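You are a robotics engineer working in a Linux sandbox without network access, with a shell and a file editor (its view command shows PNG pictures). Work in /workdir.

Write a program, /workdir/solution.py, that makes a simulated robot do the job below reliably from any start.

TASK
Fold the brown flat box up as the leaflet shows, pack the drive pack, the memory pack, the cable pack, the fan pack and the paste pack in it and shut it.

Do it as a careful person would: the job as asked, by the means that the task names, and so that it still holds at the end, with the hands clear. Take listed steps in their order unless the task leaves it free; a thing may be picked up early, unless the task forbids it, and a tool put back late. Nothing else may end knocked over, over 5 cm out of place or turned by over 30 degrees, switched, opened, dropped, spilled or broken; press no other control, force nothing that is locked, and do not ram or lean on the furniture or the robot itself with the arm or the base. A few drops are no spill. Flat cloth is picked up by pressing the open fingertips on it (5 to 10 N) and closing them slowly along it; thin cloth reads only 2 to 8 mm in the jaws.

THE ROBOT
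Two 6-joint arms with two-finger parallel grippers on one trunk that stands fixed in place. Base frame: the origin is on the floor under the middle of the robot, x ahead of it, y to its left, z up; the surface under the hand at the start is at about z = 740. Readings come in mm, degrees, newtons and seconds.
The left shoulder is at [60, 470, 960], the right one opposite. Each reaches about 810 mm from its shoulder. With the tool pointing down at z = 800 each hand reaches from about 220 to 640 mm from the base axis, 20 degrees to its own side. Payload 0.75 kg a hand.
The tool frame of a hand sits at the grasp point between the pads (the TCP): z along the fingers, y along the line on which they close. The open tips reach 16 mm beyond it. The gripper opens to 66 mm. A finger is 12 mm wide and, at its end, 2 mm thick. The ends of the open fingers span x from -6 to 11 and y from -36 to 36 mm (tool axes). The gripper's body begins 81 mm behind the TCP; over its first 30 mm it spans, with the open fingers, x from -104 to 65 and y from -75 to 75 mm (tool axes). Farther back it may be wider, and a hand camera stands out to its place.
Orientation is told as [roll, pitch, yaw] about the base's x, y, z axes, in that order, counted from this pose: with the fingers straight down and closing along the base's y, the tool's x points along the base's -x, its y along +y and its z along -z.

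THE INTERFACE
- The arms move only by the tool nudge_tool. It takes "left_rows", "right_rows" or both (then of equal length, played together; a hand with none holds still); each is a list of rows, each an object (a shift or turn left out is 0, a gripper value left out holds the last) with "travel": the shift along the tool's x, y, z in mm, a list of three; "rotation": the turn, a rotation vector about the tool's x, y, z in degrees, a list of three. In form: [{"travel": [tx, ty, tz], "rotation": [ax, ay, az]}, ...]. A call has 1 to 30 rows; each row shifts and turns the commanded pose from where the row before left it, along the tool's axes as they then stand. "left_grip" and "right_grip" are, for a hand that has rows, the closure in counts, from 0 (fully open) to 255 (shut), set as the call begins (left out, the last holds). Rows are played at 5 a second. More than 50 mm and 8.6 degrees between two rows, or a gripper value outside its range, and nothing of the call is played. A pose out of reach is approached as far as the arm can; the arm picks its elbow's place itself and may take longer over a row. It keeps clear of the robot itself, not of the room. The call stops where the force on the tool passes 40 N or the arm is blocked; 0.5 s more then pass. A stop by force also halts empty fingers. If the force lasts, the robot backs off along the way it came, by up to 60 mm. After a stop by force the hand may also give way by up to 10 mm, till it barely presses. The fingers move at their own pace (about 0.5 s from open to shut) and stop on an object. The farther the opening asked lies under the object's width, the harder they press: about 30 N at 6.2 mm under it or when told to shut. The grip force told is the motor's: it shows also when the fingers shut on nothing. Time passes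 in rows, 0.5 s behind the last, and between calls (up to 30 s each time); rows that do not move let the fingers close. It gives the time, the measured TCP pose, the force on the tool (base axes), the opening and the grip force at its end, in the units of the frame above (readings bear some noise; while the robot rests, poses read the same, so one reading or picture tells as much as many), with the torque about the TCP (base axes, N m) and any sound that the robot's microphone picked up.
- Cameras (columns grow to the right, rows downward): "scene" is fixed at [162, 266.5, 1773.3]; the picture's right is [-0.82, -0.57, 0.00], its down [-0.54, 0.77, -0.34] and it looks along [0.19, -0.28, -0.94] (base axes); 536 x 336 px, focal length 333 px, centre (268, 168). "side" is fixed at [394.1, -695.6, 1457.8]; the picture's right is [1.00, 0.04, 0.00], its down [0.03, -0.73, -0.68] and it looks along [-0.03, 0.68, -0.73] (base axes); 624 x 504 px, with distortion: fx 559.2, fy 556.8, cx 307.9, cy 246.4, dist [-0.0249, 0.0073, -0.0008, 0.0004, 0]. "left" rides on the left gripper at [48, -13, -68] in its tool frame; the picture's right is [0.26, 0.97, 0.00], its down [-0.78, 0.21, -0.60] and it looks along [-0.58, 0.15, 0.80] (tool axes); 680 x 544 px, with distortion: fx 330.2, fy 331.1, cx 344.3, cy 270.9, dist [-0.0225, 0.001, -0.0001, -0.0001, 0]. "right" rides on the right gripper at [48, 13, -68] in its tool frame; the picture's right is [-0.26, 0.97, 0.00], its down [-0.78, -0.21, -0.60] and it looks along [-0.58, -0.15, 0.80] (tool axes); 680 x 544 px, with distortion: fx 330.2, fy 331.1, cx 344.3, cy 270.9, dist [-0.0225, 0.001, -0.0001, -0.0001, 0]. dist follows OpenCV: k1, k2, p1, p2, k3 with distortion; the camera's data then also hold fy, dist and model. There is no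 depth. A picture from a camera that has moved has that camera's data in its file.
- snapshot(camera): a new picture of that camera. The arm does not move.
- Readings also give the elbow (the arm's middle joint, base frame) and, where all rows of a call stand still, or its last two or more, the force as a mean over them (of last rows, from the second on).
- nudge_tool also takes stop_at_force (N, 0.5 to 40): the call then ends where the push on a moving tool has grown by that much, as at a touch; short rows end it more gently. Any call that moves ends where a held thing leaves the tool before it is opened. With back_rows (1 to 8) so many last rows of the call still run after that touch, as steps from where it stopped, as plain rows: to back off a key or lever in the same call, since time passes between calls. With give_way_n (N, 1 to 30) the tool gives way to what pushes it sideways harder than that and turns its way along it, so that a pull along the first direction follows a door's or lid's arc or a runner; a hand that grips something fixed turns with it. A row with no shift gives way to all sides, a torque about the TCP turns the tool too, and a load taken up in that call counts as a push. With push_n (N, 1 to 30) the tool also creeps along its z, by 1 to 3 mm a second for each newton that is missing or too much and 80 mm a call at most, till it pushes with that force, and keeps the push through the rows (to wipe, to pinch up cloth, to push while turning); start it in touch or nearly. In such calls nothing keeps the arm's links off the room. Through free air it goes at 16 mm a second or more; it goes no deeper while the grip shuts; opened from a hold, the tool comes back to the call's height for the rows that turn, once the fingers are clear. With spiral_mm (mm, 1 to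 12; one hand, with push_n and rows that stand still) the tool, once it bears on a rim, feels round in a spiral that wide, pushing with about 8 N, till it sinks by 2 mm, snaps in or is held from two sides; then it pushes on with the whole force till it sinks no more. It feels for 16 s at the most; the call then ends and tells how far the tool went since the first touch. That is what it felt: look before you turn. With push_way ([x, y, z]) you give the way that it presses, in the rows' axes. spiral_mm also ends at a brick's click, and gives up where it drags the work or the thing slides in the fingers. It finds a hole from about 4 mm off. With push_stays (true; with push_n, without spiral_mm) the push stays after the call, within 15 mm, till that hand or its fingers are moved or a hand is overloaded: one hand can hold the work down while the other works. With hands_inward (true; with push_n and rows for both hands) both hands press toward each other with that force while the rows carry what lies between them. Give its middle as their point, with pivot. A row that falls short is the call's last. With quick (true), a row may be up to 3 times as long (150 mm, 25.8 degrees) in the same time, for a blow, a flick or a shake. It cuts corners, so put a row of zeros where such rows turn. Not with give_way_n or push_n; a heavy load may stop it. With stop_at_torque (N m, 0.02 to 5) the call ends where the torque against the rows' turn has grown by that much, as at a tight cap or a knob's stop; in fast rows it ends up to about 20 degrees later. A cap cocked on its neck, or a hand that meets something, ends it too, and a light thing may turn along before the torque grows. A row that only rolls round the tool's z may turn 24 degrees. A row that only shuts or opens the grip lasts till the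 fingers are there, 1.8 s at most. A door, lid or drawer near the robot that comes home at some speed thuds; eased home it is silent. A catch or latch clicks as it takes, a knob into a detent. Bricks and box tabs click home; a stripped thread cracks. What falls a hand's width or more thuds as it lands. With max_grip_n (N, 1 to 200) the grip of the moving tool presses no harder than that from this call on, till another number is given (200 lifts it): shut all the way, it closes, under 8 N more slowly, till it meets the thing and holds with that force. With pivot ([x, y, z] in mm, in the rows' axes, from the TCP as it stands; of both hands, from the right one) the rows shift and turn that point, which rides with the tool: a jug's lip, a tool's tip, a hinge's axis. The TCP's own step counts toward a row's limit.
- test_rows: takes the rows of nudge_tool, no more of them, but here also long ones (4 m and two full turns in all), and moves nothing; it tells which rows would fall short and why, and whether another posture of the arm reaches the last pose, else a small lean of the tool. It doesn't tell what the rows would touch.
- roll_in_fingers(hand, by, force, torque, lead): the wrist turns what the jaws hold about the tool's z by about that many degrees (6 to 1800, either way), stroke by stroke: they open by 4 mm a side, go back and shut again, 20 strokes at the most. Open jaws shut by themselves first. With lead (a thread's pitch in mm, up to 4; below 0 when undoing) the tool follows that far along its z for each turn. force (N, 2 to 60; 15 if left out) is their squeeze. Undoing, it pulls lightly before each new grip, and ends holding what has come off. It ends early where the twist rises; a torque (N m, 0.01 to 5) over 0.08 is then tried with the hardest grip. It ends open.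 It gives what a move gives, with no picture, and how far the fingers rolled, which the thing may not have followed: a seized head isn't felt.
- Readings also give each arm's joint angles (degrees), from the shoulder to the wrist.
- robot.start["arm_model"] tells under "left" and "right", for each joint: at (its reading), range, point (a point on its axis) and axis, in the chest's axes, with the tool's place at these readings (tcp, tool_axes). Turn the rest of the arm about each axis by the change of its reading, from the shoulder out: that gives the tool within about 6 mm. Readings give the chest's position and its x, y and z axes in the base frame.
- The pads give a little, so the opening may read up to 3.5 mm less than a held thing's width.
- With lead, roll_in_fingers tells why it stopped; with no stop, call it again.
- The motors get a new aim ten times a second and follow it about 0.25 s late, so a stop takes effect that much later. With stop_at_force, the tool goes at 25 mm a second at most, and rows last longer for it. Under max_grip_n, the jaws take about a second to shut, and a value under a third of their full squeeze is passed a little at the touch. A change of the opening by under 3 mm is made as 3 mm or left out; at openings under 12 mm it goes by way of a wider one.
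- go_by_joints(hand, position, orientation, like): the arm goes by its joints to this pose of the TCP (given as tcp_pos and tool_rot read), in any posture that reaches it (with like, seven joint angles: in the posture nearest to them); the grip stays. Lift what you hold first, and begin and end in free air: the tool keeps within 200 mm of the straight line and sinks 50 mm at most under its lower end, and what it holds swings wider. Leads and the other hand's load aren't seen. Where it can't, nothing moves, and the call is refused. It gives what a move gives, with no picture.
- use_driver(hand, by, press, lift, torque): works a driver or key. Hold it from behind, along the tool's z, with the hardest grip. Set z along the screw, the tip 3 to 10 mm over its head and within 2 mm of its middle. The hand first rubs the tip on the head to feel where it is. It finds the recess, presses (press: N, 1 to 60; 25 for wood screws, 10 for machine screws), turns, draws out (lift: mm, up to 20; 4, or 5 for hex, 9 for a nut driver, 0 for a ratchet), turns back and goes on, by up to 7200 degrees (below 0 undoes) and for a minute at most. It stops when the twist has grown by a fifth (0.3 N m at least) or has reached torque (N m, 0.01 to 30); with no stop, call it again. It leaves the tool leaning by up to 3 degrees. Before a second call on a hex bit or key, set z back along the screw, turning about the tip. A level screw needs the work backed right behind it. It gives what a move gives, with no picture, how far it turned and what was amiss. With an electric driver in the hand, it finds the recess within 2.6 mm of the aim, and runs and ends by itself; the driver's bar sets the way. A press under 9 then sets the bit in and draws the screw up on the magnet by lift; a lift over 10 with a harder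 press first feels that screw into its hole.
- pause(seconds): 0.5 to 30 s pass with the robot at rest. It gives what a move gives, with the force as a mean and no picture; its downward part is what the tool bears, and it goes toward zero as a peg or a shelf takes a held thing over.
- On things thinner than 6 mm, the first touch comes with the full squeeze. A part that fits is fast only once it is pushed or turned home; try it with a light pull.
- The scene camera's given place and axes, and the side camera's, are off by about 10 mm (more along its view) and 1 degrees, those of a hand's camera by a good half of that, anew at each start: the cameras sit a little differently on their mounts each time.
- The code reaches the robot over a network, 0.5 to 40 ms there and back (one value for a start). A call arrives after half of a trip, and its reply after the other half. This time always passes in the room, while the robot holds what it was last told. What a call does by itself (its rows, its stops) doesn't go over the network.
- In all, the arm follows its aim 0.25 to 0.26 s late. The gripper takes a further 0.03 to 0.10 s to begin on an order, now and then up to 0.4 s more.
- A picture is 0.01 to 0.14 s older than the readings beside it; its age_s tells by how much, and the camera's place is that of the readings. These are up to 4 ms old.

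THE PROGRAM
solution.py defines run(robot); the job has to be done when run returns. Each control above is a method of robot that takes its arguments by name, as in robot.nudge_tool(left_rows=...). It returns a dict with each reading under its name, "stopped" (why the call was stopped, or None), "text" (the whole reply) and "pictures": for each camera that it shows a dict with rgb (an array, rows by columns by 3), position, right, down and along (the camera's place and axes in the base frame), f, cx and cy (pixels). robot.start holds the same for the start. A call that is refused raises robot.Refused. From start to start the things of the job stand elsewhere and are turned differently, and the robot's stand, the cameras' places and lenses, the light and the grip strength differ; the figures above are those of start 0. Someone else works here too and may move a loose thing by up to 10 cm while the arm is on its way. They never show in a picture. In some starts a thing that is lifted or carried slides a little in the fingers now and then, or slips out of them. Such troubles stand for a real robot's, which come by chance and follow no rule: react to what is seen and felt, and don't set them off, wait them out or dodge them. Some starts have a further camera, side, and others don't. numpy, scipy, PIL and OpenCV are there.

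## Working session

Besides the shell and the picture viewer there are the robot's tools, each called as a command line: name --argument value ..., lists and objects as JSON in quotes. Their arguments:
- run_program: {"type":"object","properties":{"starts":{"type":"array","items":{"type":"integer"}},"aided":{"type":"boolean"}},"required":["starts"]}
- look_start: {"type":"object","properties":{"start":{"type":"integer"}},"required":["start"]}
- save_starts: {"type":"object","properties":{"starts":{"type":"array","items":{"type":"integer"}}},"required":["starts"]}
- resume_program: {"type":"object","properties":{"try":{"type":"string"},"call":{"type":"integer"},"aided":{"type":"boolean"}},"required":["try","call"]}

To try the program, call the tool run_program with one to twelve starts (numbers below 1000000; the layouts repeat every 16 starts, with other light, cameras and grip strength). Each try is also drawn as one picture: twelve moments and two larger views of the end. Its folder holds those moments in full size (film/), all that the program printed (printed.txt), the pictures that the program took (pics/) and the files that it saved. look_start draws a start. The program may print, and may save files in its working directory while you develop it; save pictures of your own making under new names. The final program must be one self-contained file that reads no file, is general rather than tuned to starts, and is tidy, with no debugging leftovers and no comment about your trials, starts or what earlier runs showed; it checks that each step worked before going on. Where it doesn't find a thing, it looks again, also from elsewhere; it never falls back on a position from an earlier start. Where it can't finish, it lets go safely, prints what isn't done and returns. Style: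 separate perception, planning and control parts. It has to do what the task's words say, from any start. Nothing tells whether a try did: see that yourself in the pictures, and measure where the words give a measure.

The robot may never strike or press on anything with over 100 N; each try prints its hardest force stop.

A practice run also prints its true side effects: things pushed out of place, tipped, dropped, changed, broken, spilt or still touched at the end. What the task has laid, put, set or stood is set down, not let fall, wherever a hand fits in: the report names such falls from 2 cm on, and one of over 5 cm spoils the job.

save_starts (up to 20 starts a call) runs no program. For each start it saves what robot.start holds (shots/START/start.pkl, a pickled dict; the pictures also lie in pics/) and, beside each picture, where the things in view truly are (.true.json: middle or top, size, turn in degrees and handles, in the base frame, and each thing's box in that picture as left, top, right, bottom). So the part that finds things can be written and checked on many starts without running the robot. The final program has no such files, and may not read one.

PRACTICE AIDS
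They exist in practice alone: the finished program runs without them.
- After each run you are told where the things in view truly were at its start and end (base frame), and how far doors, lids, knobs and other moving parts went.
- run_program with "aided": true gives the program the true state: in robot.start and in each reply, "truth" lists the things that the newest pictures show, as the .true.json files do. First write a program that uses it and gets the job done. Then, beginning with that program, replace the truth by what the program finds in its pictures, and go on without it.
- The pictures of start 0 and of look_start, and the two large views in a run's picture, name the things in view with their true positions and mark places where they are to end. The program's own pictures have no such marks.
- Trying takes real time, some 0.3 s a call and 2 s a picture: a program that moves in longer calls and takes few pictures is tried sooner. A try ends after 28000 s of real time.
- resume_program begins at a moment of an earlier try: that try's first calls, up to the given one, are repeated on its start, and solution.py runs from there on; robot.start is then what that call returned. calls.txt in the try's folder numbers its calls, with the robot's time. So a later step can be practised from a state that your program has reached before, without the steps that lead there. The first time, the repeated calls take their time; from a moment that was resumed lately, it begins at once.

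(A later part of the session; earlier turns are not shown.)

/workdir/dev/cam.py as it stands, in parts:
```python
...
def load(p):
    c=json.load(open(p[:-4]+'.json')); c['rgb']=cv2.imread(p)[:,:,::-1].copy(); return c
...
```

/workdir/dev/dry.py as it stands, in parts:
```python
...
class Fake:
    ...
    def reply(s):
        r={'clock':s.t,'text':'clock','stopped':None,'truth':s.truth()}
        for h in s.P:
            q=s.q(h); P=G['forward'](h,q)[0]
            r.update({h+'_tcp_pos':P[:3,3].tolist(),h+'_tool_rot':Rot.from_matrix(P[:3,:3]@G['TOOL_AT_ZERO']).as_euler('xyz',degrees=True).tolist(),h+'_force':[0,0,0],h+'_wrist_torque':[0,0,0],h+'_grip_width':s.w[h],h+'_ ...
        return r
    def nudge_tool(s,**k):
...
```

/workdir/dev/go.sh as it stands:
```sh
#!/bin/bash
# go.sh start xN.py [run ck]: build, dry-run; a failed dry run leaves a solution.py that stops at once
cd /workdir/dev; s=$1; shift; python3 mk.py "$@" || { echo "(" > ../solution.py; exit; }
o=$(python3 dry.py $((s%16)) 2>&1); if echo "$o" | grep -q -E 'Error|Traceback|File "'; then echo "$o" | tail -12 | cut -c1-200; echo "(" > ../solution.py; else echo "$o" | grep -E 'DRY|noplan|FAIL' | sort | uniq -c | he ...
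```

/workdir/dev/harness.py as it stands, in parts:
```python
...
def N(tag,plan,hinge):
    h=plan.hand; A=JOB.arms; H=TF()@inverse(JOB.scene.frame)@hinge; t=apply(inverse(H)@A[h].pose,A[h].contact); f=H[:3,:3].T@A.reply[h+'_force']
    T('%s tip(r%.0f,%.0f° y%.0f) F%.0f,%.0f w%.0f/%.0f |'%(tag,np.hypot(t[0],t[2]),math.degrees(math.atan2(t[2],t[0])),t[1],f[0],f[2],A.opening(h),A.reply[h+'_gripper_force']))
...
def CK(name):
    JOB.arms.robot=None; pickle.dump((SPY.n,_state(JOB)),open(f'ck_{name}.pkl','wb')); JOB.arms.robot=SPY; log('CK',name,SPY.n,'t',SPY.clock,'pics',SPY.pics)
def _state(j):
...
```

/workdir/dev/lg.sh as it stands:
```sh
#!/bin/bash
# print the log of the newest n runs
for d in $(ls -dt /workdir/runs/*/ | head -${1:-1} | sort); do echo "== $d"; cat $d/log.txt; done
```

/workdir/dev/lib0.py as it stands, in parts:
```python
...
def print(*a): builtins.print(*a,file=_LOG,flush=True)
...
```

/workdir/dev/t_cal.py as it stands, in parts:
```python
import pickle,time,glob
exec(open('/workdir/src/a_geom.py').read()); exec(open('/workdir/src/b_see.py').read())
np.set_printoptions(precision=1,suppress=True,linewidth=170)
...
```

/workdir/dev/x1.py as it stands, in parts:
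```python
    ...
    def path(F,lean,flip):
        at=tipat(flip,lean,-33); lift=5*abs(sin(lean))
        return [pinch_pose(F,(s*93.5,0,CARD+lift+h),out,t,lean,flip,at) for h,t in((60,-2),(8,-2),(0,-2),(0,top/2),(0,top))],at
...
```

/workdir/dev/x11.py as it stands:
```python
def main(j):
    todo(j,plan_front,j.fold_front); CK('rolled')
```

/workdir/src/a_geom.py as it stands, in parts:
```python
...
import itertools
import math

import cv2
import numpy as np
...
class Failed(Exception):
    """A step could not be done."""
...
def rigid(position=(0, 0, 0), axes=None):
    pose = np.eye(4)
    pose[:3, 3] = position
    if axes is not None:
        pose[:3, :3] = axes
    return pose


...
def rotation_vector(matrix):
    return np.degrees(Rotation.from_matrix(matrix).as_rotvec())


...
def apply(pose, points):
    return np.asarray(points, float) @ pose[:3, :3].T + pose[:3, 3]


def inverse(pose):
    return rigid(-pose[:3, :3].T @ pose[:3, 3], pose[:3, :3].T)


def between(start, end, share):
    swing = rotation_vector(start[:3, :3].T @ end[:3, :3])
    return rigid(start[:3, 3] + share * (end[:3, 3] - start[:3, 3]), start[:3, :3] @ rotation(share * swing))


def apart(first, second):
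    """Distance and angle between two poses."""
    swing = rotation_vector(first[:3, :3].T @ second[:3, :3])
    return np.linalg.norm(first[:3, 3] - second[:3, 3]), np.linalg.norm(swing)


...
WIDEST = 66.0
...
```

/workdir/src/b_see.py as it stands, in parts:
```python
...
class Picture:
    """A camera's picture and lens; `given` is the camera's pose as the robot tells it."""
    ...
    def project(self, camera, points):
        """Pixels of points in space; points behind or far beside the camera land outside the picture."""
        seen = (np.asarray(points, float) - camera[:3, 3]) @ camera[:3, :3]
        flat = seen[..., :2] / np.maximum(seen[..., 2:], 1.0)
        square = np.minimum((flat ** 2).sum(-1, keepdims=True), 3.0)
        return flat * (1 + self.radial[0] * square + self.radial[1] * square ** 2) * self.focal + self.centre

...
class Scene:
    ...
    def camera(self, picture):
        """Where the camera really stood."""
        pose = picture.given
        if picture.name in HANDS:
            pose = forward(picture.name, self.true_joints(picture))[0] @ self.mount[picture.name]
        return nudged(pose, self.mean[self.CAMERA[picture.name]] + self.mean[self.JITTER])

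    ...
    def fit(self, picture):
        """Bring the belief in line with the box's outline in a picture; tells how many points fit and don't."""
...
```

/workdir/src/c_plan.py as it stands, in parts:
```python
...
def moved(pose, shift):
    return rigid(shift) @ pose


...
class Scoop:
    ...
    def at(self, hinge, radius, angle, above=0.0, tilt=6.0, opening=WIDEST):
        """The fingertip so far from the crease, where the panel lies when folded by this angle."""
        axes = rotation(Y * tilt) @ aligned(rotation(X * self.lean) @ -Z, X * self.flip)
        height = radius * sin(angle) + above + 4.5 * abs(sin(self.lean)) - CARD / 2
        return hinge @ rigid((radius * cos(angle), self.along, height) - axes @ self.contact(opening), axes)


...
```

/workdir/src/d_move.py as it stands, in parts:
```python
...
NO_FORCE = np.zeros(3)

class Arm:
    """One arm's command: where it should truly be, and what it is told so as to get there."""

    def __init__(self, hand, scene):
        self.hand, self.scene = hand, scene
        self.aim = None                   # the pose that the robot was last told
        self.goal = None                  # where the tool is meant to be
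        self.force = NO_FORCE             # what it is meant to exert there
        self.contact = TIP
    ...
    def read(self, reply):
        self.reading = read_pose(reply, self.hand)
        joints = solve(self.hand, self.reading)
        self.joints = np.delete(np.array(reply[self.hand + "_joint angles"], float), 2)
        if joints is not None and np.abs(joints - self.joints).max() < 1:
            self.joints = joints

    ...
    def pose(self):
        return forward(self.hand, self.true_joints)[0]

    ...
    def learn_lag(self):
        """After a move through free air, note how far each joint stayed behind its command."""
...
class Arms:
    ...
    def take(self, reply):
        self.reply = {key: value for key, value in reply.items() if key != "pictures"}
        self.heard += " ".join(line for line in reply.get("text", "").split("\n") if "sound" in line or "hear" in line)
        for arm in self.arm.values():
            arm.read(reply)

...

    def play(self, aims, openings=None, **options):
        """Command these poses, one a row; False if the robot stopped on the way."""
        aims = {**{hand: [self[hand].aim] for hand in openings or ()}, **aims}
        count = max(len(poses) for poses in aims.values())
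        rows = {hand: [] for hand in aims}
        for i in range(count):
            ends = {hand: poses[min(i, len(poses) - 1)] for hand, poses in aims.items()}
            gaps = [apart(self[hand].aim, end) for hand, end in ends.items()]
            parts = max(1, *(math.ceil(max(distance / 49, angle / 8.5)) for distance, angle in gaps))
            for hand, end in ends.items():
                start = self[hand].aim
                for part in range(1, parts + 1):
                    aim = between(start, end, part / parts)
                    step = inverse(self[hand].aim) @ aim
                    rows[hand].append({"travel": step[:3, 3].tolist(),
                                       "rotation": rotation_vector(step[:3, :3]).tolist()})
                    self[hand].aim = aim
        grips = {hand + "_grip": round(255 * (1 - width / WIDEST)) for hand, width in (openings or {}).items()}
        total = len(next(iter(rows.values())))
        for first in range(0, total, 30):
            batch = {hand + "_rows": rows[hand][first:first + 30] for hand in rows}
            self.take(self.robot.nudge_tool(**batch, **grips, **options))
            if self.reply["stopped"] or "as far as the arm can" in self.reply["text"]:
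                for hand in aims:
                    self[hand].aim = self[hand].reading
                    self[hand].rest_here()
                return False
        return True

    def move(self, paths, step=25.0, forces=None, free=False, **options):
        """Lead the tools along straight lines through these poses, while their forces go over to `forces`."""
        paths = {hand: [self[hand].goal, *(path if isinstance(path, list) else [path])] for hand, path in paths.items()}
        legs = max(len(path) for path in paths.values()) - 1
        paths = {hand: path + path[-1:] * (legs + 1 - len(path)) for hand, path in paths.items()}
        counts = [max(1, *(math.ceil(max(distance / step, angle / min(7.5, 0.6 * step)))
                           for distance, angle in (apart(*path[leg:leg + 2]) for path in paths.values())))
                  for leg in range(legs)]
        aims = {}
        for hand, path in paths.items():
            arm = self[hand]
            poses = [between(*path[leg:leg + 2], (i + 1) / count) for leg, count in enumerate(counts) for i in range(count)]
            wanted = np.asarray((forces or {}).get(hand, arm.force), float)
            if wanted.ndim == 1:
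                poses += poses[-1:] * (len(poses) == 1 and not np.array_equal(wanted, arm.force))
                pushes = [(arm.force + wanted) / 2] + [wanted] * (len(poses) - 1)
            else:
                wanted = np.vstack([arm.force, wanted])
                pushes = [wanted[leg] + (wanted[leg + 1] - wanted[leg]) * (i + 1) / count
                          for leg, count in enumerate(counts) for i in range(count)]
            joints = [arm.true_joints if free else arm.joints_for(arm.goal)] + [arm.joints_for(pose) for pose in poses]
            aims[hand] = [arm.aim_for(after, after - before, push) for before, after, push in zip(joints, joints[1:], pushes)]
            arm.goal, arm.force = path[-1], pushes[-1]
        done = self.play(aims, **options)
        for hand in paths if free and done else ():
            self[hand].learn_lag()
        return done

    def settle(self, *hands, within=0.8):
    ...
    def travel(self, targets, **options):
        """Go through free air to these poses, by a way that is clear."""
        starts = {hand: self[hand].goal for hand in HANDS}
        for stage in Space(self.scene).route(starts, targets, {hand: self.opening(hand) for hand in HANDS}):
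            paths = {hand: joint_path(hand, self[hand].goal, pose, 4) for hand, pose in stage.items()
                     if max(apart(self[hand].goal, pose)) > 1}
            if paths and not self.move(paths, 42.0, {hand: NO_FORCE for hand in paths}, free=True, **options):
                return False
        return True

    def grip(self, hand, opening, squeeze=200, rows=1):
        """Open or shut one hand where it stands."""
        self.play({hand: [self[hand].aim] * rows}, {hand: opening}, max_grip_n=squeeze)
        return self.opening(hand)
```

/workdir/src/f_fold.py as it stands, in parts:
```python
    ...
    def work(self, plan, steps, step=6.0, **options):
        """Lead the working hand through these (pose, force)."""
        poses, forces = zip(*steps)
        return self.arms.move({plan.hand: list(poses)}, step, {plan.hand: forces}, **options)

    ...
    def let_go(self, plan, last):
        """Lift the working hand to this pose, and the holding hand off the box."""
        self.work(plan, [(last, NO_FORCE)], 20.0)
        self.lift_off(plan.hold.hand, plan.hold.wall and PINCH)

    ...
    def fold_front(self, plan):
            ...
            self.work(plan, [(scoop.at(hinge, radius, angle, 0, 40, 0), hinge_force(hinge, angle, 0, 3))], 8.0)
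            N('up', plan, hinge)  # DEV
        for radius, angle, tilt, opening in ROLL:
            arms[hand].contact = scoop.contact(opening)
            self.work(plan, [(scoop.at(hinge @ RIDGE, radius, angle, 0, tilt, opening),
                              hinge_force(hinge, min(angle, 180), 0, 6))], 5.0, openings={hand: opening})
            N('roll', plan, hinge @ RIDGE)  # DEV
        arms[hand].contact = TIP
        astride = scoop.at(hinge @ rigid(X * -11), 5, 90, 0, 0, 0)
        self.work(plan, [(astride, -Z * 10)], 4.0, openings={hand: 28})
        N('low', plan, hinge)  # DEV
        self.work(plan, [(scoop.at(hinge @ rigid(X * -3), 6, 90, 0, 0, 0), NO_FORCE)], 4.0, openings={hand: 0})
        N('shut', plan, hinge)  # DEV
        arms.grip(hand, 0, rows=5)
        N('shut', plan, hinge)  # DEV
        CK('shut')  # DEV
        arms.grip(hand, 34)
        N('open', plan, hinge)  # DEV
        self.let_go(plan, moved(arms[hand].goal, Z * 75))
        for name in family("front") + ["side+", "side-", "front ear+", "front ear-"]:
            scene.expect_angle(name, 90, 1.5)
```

resume_program --try "034_start1" --call 187 --aided true

```text
start 1: the program ran to its end; ended at 289 s after 14 calls; force stops 0; side effects: flat box left side is still touched; picture: runs/036_start1/film.png
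truly, at the start (base frame, mm): brown flat box middle [411.0, -69.0, 741.0], turned -12.0 degrees; drive pack middle [428.0, 339.0, 748.0], turned -74.0 degrees; brown flat box inside top [412.0, -67.0, 743.0], turned -12.0 degrees; memory pack middle [293.0, 329.0, 748.0], turned -3.0 degrees; cable pack middle [481.0, -332.0, 749.0], turned -141.0 degrees; fan pack middle [430.0, -488.0, 749.0], turned 110.0 degrees; paste pack middle [575.0, 380.0, 749.0], turned -101.0 degrees; brown flat box front wall middle [388.0, -180.0, 741.0], turned to -0.0 degrees (shut 90.0, open 0.0); brown flat box wall top middle [381.0, -209.0, 741.0], turned to -0.0 degrees (shut 90.0, open 0.0); brown flat box inner wall middle [375.0, -238.0, 741.0], turned to -0.0 degrees (shut 90.0, open 0.0); brown flat box left front ear middle [263.0, -153.0, 741.0], turned to -0.0 degrees (shut 90.0, open 0.0); brown flat box left lid wing middle [343.0, 175.0, 741.0], turned to 0.0 degrees (shut 90.0, open 0.0); brown flat box right front ear middle [513.0, -206.0, 741.0], turned to -0.0 degrees (shut 90.0, open 0.0); brown flat box left side middle [286.0, -42.0, 741.0], turned to 0.0 degrees (shut 90.0, open 0.0); brown flat box left back ear middle [309.0, 68.0, 741.0], turned to 0.0 degrees (shut 90.0, open 0.0); brown flat box right side middle [537.0, -96.0, 741.0], turned to 0.0 degrees (shut 90.0, open 0.0)
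truly, at the end (base frame, mm): brown flat box middle [417.0, -31.0, 742.0], turned 1.0 degrees; drive pack middle [426.0, 344.0, 748.0], turned -82.0 degrees; brown flat box inside top [417.0, -29.0, 743.0], turned 1.0 degrees; memory pack middle [293.0, 329.0, 748.0], turned -3.0 degrees; cable pack middle [481.0, -332.0, 749.0], turned -141.0 degrees; fan pack middle [430.0, -488.0, 749.0], turned 110.0 degrees; paste pack middle [575.0, 380.0, 749.0], turned -101.0 degrees; brown flat box left back ear middle [342.0, 55.0, 769.0], turned to 84.1 degrees (shut 90.0, open 0.0); brown flat box inner wall middle [418.0, -124.0, 797.0], turned to 62.0 degrees (shut 90.0, open 0.0); brown flat box left side middle [314.0, -32.0, 768.0], turned to 87.4 degrees (shut 90.0, open 0.0); brown flat box wall top middle [418.0, -150.0, 786.0], turned to 50.4 degrees (shut 90.0, open 0.0); brown flat box front wall middle [418.0, -134.0, 762.0], turned to 50.8 degrees (shut 90.0, open 0.0); brown flat box right front ear middle [493.0, -117.0, 771.0], turned to 82.3 degrees (shut 90.0, open 0.0); brown flat box left front ear middle [344.0, -117.0, 769.0], turned to 85.1 degrees (shut 90.0, open 0.0); brown flat box back wall middle [416.0, 83.0, 743.0], turned to 3.8 degrees (shut 90.0, open 0.0); brown flat box right side middle [521.0, -29.0, 768.0], turned to 83.9 degrees (shut 90.0, open 0.0)
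truly, parts that move: brown flat box front wall turns from 90 (shut) to 0 (open) degrees: -0 at the start, -0 to 90 on the way, 50.8 at the end; brown flat box wall top turns from 90 (shut) to 0 (open) degrees: -0 at the start, -0 to 70.9 on the way, 50.4 at the end; brown flat box inner wall turns from 90 (shut) to 0 (open) degrees: -0 at the start, -0 to 109.7 on the way, 62 at the end; brown flat box left front ear turns from 90 (shut) to 0 (open) degrees: -0 at the start, -0 to 85.1 on the way, 85.1 at the end; brown flat box left lid wing turns from 90 (shut) to 0 (open) degrees: 0 at the start, 0 to 1.4 on the way, 1.4 at the end; brown flat box right front ear turns from 90 (shut) to 0 (open) degrees: -0 at the start, -0 to 82.3 on the way, 82.3 at the end; brown flat box left side turns from 90 (shut) to 0 (open) degrees: 0 at the start, 0 to 88.3 on the way, 87.4 at the end; brown flat box left back ear turns from 90 (shut) to 0 (open) degrees: 0 at the start, 0 to 84.1 on the way, 84.1 at the end
```

```bash
cd /workdir; dev/lg.sh 1 | tail -22
```

```text
== /workdir/runs/036_start1/
[188] down w8.2/28 F[3. 4. 2.] (416, -31, 742, 0, 1) bwall=3 fwall=90 innerwall=110 -bear=84 -wing=1 -side=88 +bear=68 +side=88 walltop=71
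[189] sq w8.9/7 F[5. 7. 1.] (416, -32, 742, 0, 0) bwall=4 fwall=90 innerwall=109 -bear=84 -wing=1 -side=88 +bear=68 +side=88 walltop=71
[190] w24 w23.9/0 F[-2. -2.  0.] (417, -30, 742, 1, 0) bwall=4 fwall=90 innerwall=109 -bear=84 -wing=1 -side=88 +bear=68 +side=88 walltop=70
[191] up w23.9/0 F[ 2.  2. -4.] (417, -30, 742, 1, 1) bwall=4 fwall=90 innerwall=109 -bear=84 -wing=1 -side=88 +bear=68 +side=88 walltop=70
CK up 192 t 278.4 pics 1
20.0
[197] press4 w49.9/0 F[-5. -5. 11.] (417, -30, 742, 1, 0) bwall=4 fwall=54 innerwall=63 -bear=84 -wing=1 -side=87 +bear=68 +side=84 walltop=50
      r tip [ 17.8 -77.3  61. ] err [-2.   2.4  4. ] rot [0.3 0.1 0.2] F [-5 -5 11] w 49.9 0.3
[198] press9 w49.9/1 F[-5. -4. 14.] (417, -30, 742, 1, 0) bwall=4 fwall=53 innerwall=66 -bear=84 -wing=1 -side=87 +bear=68 +side=87 walltop=50
      r tip [ 17.4 -77.1  57.9] err [-2.5  2.6  0.9] rot [0.2 0.3 0.3] F [-5 -4 14] w 49.9 0.6
[199] press15 w49.9/0 F[-2. -2. 18.] (417, -30, 742, 1, 0) bwall=4 fwall=54 innerwall=67 -bear=84 -wing=1 -side=88 +bear=68 +side=88 walltop=50
      r tip [ 17.2 -76.7  57.5] err [-2.6  3.   0.5] rot [0.3 0.3 0.3] F [-2 -2 18] w 49.9 0.3
[200] press21 w49.9/0 F[ 0.  0. 23.] (417, -30, 742, 1, 0) bwall=4 fwall=54 innerwall=68 -bear=84 -wing=1 -side=88 +bear=68 +side=88 walltop=50
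      r tip [ 17.5 -76.3  57.1] err [-2.4  3.3  0.1] rot [0.4 0.2 0.3] F [ 0  0 23] w 49.9 0.1
[201] off w49.9/0 F[ 1.  1. -5.] (417, -31, 742, 1, 0) bwall=4 fwall=51 innerwall=62 -bear=84 -wing=1 -side=87 +bear=68 +side=84 walltop=50
CK off 201 t 288.8 pics 1
```

```bash
cd /workdir; cat >> dev/pl.py <<'EOF'
def loadck(run,name):
    d=glob.glob(f'/workdir/runs/{run}*/')[0]; n,s=pickle.load(open(d+f'ck_{name}.pkl','rb')); vars(sc).update(s['scene']); return d
def pic(f):
    d=json.load(open(f[:-4]+'.json')); d['rgb']=cv2.imread(f)[...,::-1]; return Picture(os.path.basename(f)[:-4].split('_')[1],d)
def rect(p,frame,u,v,z,k=6,grid=10):
    U,V=np.meshgrid(np.arange(*u,1/k),np.arange(v[1],v[0],-1/k)); px=p.project(sc.camera(p),apply(frame,np.stack([U,V,np.full(U.shape,z)],-1))).astype(np.float32)
    im=cv2.remap(p.rgb[...,::-1].copy(),px[...,0],px[...,1],cv2.INTER_CUBIC); im=(255*(np.clip(im,0,255)/255)**.6).astype(np.uint8)
    for a in range(int(np.ceil(u[0]/grid))*grid,int(u[1]),grid): x=int((a-u[0])*k); cv2.line(im,(x,0),(x,8),(0,255,255)); cv2.putText(im,str(a),(x-10,20),0,.35,(0,255,255))
    for a in range(int(np.ceil(v[0]/grid))*grid,int(v[1]),grid): y=int((v[1]-a)*k); cv2.line(im,(0,y),(8,y),(0,255,255)); cv2.putText(im,str(a),(10,y+4),0,.35,(0,255,255))
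    return im
EOF
ls runs/031_start1/pics | head -40 | grep png | tr '\n' ' '; python3 - <<'EOF'
exec(open('/workdir/dev/pl.py').read())
d=loadck('031_start1','cal'); ims=[]
for f in sorted(glob.glob(d+'pics/*_right.png'))[:7]:
    p=pic(f); c=sc.camera(p); px=p.project(c,apply(sc.frame,[(55,-80,3),(-55,-80,3),(55,-200,3)])); print(f[-14:],px.round().tolist(),round(c[2,3]-740))
EOF
```

```text
000_left.png 000_right.png 000_scene.png 000_side.png 003_scene.png 005_left.png 006_right.png 009_left.png 010_right.png 012_left.png 013_right.png 016_left.png 017_right.png 019_left.png 020_right.png 023_left.png 024_right.png 027_left.png 028_right.png 031_left.png /000_right.png [[394.0, 164.0], [398.0, 29.0], [275.0, 171.0]] 330
/006_right.png [[333.0, 170.0], [441.0, 77.0], [210.0, 62.0]] 258
/010_right.png [[282.0, 269.0], [205.0, 88.0], [94.0, 366.0]] 193
/013_right.png [[239.0, 227.0], [-29.0, 203.0], [227.0, 427.0]] 194
/017_right.png [[386.0, 199.0], [495.0, 250.0], [495.0, 32.0]] 234
/020_right.png [[456.0, 166.0], [443.0, 324.0], [725.0, 168.0]] 213
/024_right.png [[440.0, 123.0], [632.0, 119.0], [440.0, -135.0]] 236
```

```bash
cd /workdir; python3 - <<'EOF'
exec(open('/workdir/dev/pl.py').read())
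d=loadck('031_start1','cal'); ims=[]
for n in('010','017'):
    p=pic(d+f'pics/{n}_right.png'); print(sc.fit(p)); ims.append(rect(p,sc.frame,(10,115),(-210,-60),3,k=6))
cv2.imwrite('/workdir/v/a.png',np.hstack(ims))
EOF
```

```text
(88, 0)
(161, 0)
```

View /workdir/v/a.png

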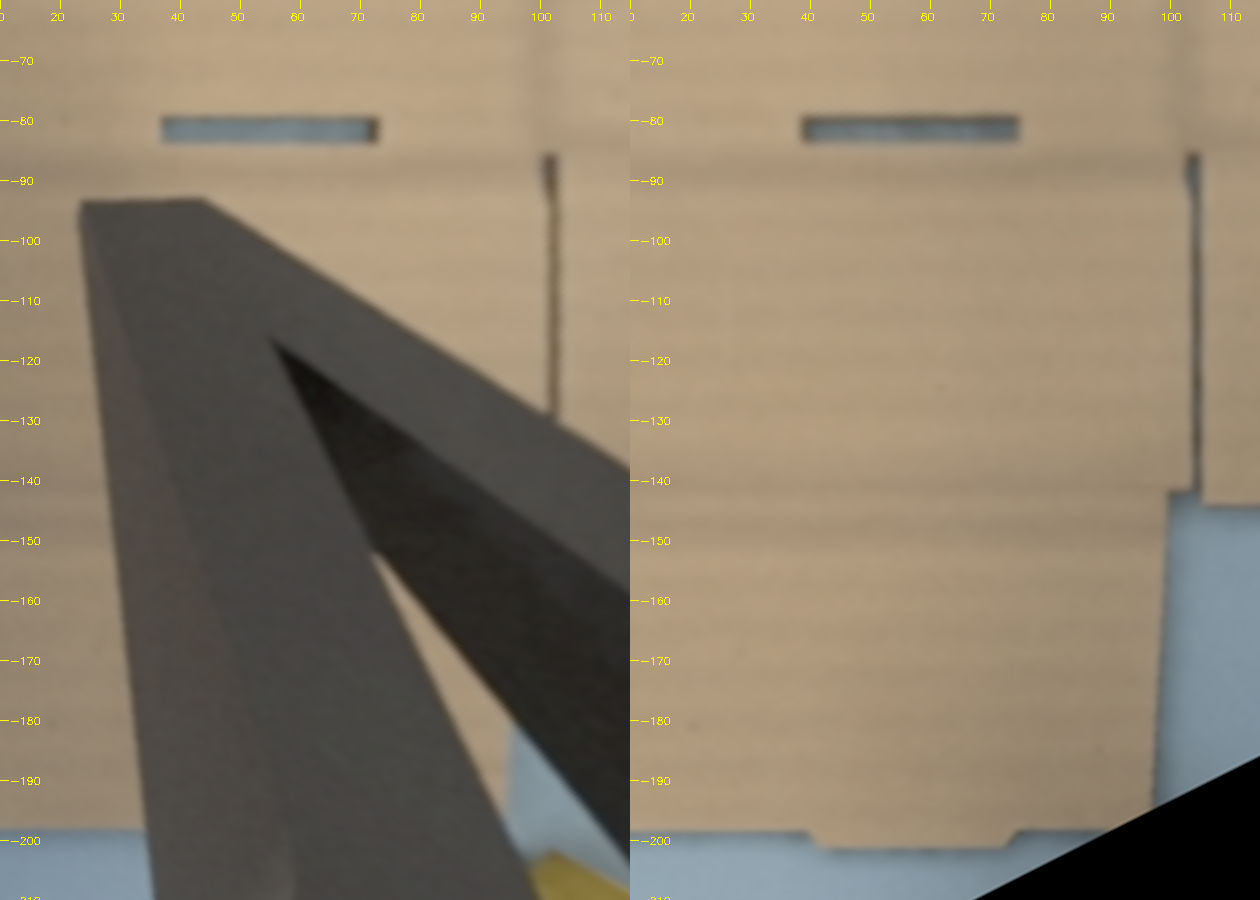

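```bash
cd /workdir
python3 - <<'EOF'
p='/workdir/src/d_move.py'; s=open(p).read()
a=s.index("    def play("); b=s.index("    def move(")
s=s[:a]+'''    def play(self, aims, openings=None, **options):
        """Command these poses, one a row. A stop ends the step, unless it was only for something leaving the fingers."""
        aims = {**{hand: [self[hand].aim] for hand in openings or ()}, **aims}
        grips = {hand + "_grip": round(255 * (1 - width / WIDEST)) for hand, width in (openings or {}).items()}
        stations = [{hand: poses[min(i, len(poses) - 1)] for hand, poses in aims.items()}
                    for i in range(max(len(poses) for poses in aims.values()))]
        while stations:
            stations = divided({hand: self[hand].aim for hand in aims}, stations)
            batch = stations[:30]
            rows = {hand + "_rows": steps([self[hand].aim] + [station[hand] for station in batch]) for hand in aims}
            self.take(self.robot.nudge_tool(**rows, **grips, **options))
            stopped = self.reply["stopped"]
            for hand in aims:
                self[hand].aim = self[hand].reading if stopped else batch[-1][hand]
            if stopped and "left the tool" in self.reply["text"]:
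                row = re.search(r"in row (\\d+)", self.reply["text"])
                stations = stations[min(int(row[1]) if row else len(batch), len(batch)) - 1:]
            elif stopped or "as far as the arm can" in self.reply["text"]:
                raise Failed(f"the arms were stopped ({stopped or 'out of reach'})")
            else:
                stations = stations[30:]

'''+s[b:]
s=s.replace('''class Arm:''','''def divided(start, stations):
    """These stations {hand: pose}, with more between those that are too far apart for one row."""
    result = []
    for end in stations:
        gaps = [apart(start[hand], end[hand]) for hand in end]
        parts = max(1, *(math.ceil(max(distance / 49, angle / 8.5)) for distance, angle in gaps))
        result += [{hand: between(start[hand], end[hand], (i + 1) / parts) for hand in end} for i in range(parts)]
        start = end
    return result


def steps(poses):
    """The rows that lead from the first of these poses through the others."""
    changes = [inverse(before) @ after for before, after in zip(poses, poses[1:])]
    return [{"travel": change[:3, 3].tolist(), "rotation": rotation_vector(change[:3, :3]).tolist()} for change in changes]


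class Arm:''')
s=s.replace('''        done = self.play(aims, **options)
        for hand in paths if free and done else ():
            self[hand].learn_lag()
        return done
''','''        self.play(aims, **options)
        for hand in paths if free else ():
            self[hand].learn_lag()
''')
s=s.replace('''            if paths and not self.move(paths, 42.0, {hand: NO_FORCE for hand in paths}, free=True, **options):
                return False
        return True
''','''            if paths:
                self.move(paths, 42.0, {hand: NO_FORCE for hand in paths}, free=True, **options)
''')
open(p,'w').write(s)
p='/workdir/src/a_geom.py'; s=open(p).read()
s=s.replace('import math\n','import math\nimport re\n'); open(p,'w').write(s)
p='/workdir/src/f_fold.py'; s=open(p).read()
s=s.replace("        return self.arms.move({plan.hand: list(poses)}","        self.arms.move({plan.hand: list(poses)}")
a=s.index("        astride = "); b=s.index("        self.let_go(plan, moved(arms[hand].goal, Z * 75))")
s=s[:a]+'''        CK('astride')  # DEV
        self.lock_front(plan, hinge)

    def lock_front(self, plan, hinge):
        scene, arms, hand, scoop = self.scene, self.arms, plan.hand, plan.scoop

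        def astride(inward, height):
            return scoop.at(hinge @ rigid(X * -inward), height, 90, 0, 0, 0)

        self.work(plan, [(astride(10, 13), -Z * 6)], 4.0, openings={hand: 29})
        N('low', plan, hinge)  # DEV
        self.work(plan, [(astride(3, 16), NO_FORCE)], 4.0, openings={hand: 0})
        arms.grip(hand, 0, rows=2)
        N('shut', plan, hinge)  # DEV
        for _ in range(3):
            arms.grip(hand, 0, squeeze=9, rows=2)
            self.work(plan, [(astride(3, 3), -Z * 16)], 2.0)
            N('dragged', plan, hinge)  # DEV
            arms.grip(hand, 19)
            self.work(plan, [(astride(3, 20), NO_FORCE)], 10.0)
            N('open', plan, hinge)  # DEV
        arms.grip(hand, 30)
'''+s[b:]
open(p,'w').write(s)
EOF
dev/go.sh 1 x11.py 033 ears
```

```text
resume /workdir/runs/033_start1/ 164
built
```

resume_program --try "033_start1" --call 164 --aided true

```text
start 1: the program ran to its end; ended at 284 s after 33 calls; force stops 1, the hardest at 40 N; side effects: flat box is still touched; flat box inner is still touched; flat box left side is still touched; picture: runs/037_start1/film.png
truly, at the start (base frame, mm): brown flat box middle [411.0, -69.0, 741.0], turned -12.0 degrees; drive pack middle [428.0, 339.0, 748.0], turned -74.0 degrees; brown flat box inside top [412.0, -67.0, 743.0], turned -12.0 degrees; memory pack middle [293.0, 329.0, 748.0], turned -3.0 degrees; cable pack middle [481.0, -332.0, 749.0], turned -141.0 degrees; fan pack middle [430.0, -488.0, 749.0], turned 110.0 degrees; paste pack middle [575.0, 380.0, 749.0], turned -101.0 degrees; brown flat box front wall middle [388.0, -180.0, 741.0], turned to -0.0 degrees (shut 90.0, open 0.0); brown flat box wall top middle [381.0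, -209.0, 741.0], turned to -0.0 degrees (shut 90.0, open 0.0); brown flat box inner wall middle [375.0, -238.0, 741.0], turned to -0.0 degrees (shut 90.0, open 0.0); brown flat box left front ear middle [263.0, -153.0, 741.0], turned to -0.0 degrees (shut 90.0, open 0.0); brown flat box left lid wing middle [343.0, 175.0, 741.0], turned to 0.0 degrees (shut 90.0, open 0.0); brown flat box right front ear middle [513.0, -206.0, 741.0], turned to -0.0 degrees (shut 90.0, open 0.0); brown flat box left side middle [286.0, -42.0, 741.0], turned to 0.0 degrees (shut 90.0, open 0.0); brown flat box left back ear middle [309.0, 68.0, 741.0], turned to 0.0 degrees (shut 90.0, open 0.0); brown flat box right side middle [537.0, -96.0, 741.0], turned to 0.0 degrees (shut 90.0, open 0.0)
truly, at the end (base frame, mm): brown flat box middle [416.0, -34.0, 742.0], turned 0.0 degrees; drive pack middle [426.0, 344.0, 748.0], turned -81.0 degrees; brown flat box inside top [416.0, -32.0, 743.0], turned 0.0 degrees; memory pack middle [293.0, 329.0, 748.0], turned -3.0 degrees; cable pack middle [481.0, -332.0, 749.0], turned -141.0 degrees; fan pack middle [430.0, -488.0, 749.0], turned 110.0 degrees; paste pack middle [575.0, 380.0, 749.0], turned -101.0 degrees; brown flat box front wall middle [416.0, -121.0, 768.0], turned to 88.8 degrees (shut 90.0, open 0.0); brown flat box inner wall middle [416.0, -108.0, 771.0], turned to 91.6 degrees (shut 90.0, open 0.0); brown flat box wall top middle [416.0, -118.0, 795.0], turned to 75.0 degrees (shut 90.0, open 0.0); brown flat box left back ear middle [343.0, 53.0, 769.0], turned to 84.1 degrees (shut 90.0, open 0.0); brown flat box right front ear middle [489.0, -118.0, 769.0], turned to 89.5 degrees (shut 90.0, open 0.0); brown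 flat box left side middle [314.0, -33.0, 768.0], turned to 88.1 degrees (shut 90.0, open 0.0); brown flat box left front ear middle [343.0, -117.0, 769.0], turned to 89.5 degrees (shut 90.0, open 0.0); brown flat box right side middle [518.0, -34.0, 768.0], turned to 88.2 degrees (shut 90.0, open 0.0); brown flat box back wall middle [417.0, 79.0, 743.0], turned to 2.4 degrees (shut 90.0, open 0.0)
truly, parts that move: brown flat box front wall turns from 90 (shut) to 0 (open) degrees: -0 at the start, -0 to 90.6 on the way, 88.8 at the end; brown flat box wall top turns from 90 (shut) to 0 (open) degrees: -0 at the start, -0 to 93 on the way, 75 at the end; brown flat box inner wall turns from 90 (shut) to 0 (open) degrees: -0 at the start, -0 to 98.3 on the way, 91.6 at the end; brown flat box left front ear turns from 90 (shut) to 0 (open) degrees: -0 at the start, -0 to 93 on the way, 89.5 at the end; brown flat box left lid wing turns from 90 (shut) to 0 (open) degrees: 0 at the start, 0 to 1.4 on the way, 1.4 at the end; brown flat box right front ear turns from 90 (shut) to 0 (open) degrees: -0 at the start, -0 to 104.4 on the way, 89.5 at the end; brown flat box left side turns from 90 (shut) to 0 (open) degrees: 0 at the start, 0 to 90.6 on the way, 88.1 at the end; brown flat box left back ear turns from 90 (shut) to 0 (open) degrees: 0 at the start, 0 to 84.1 on the way, 84.1 at the end
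```

```bash
cd /workdir; dev/lg.sh 1 | tail -19 | sed 's/bwall=. //; s/-bear=84 //'
```

```text
[194] open tip(r24,116° y20) F-3,-6 w20/2 | (416, -34, 749, 0, 4) fwall=89 innerwall=92 -fear=90 -side=91 +fear=90 +side=88 walltop=75
[196] dragged tip(r12,145° y21) F1,19 w17/10 | (416, -34, 742, 0, 0) fwall=89 innerwall=95 -fear=90 -side=88 +fear=90 +side=88 walltop=75
  !! 197 ['stopped in row 1 (right hand): the force on the tool passed its limit at 40 N (the readings are from after the stop); the commanded pose is now the measured one']
 1559, in todo
    log('>>',planner.__name__,*a); do(p,*a); j.look_at_box(p.hand,'scene'); B('after'); T('done'); sync()
                                   ~~^^^^^^
  File "solution.py", line 1465, in fold_front
    self.lock_front(plan, hinge)
    ~~~~~~~~~~~~~~~^^^^^^^^^^^^^
  File "solution.py", line 1482, in lock_front
    arms.grip(hand, 19)
    ~~~~~~~~~^^^^^^^^^^
  File "solution.py", line 1200, in grip
    self.play({hand: [self[hand].aim] * rows}, {hand: opening}, max_grip_n=squeeze)
    ~~~~~~~~~^^^^^^^^^^^^^^^^^^^^^^^^^^^^^^^^^^^^^^^^^^^^^^^^^^^^^^^^^^^^^^^^^^^^^^
  File "solution.py", line 1149, in play
    raise Failed(f"the arms were stopped ({stopped or 'out of reach'})")
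<run_path>.Failed: the arms were stopped (stopped in row 1 (right hand): the force on the tool passed its limit at 40 N (the readings are from after the stop); the commanded pose is now the measured one)
```

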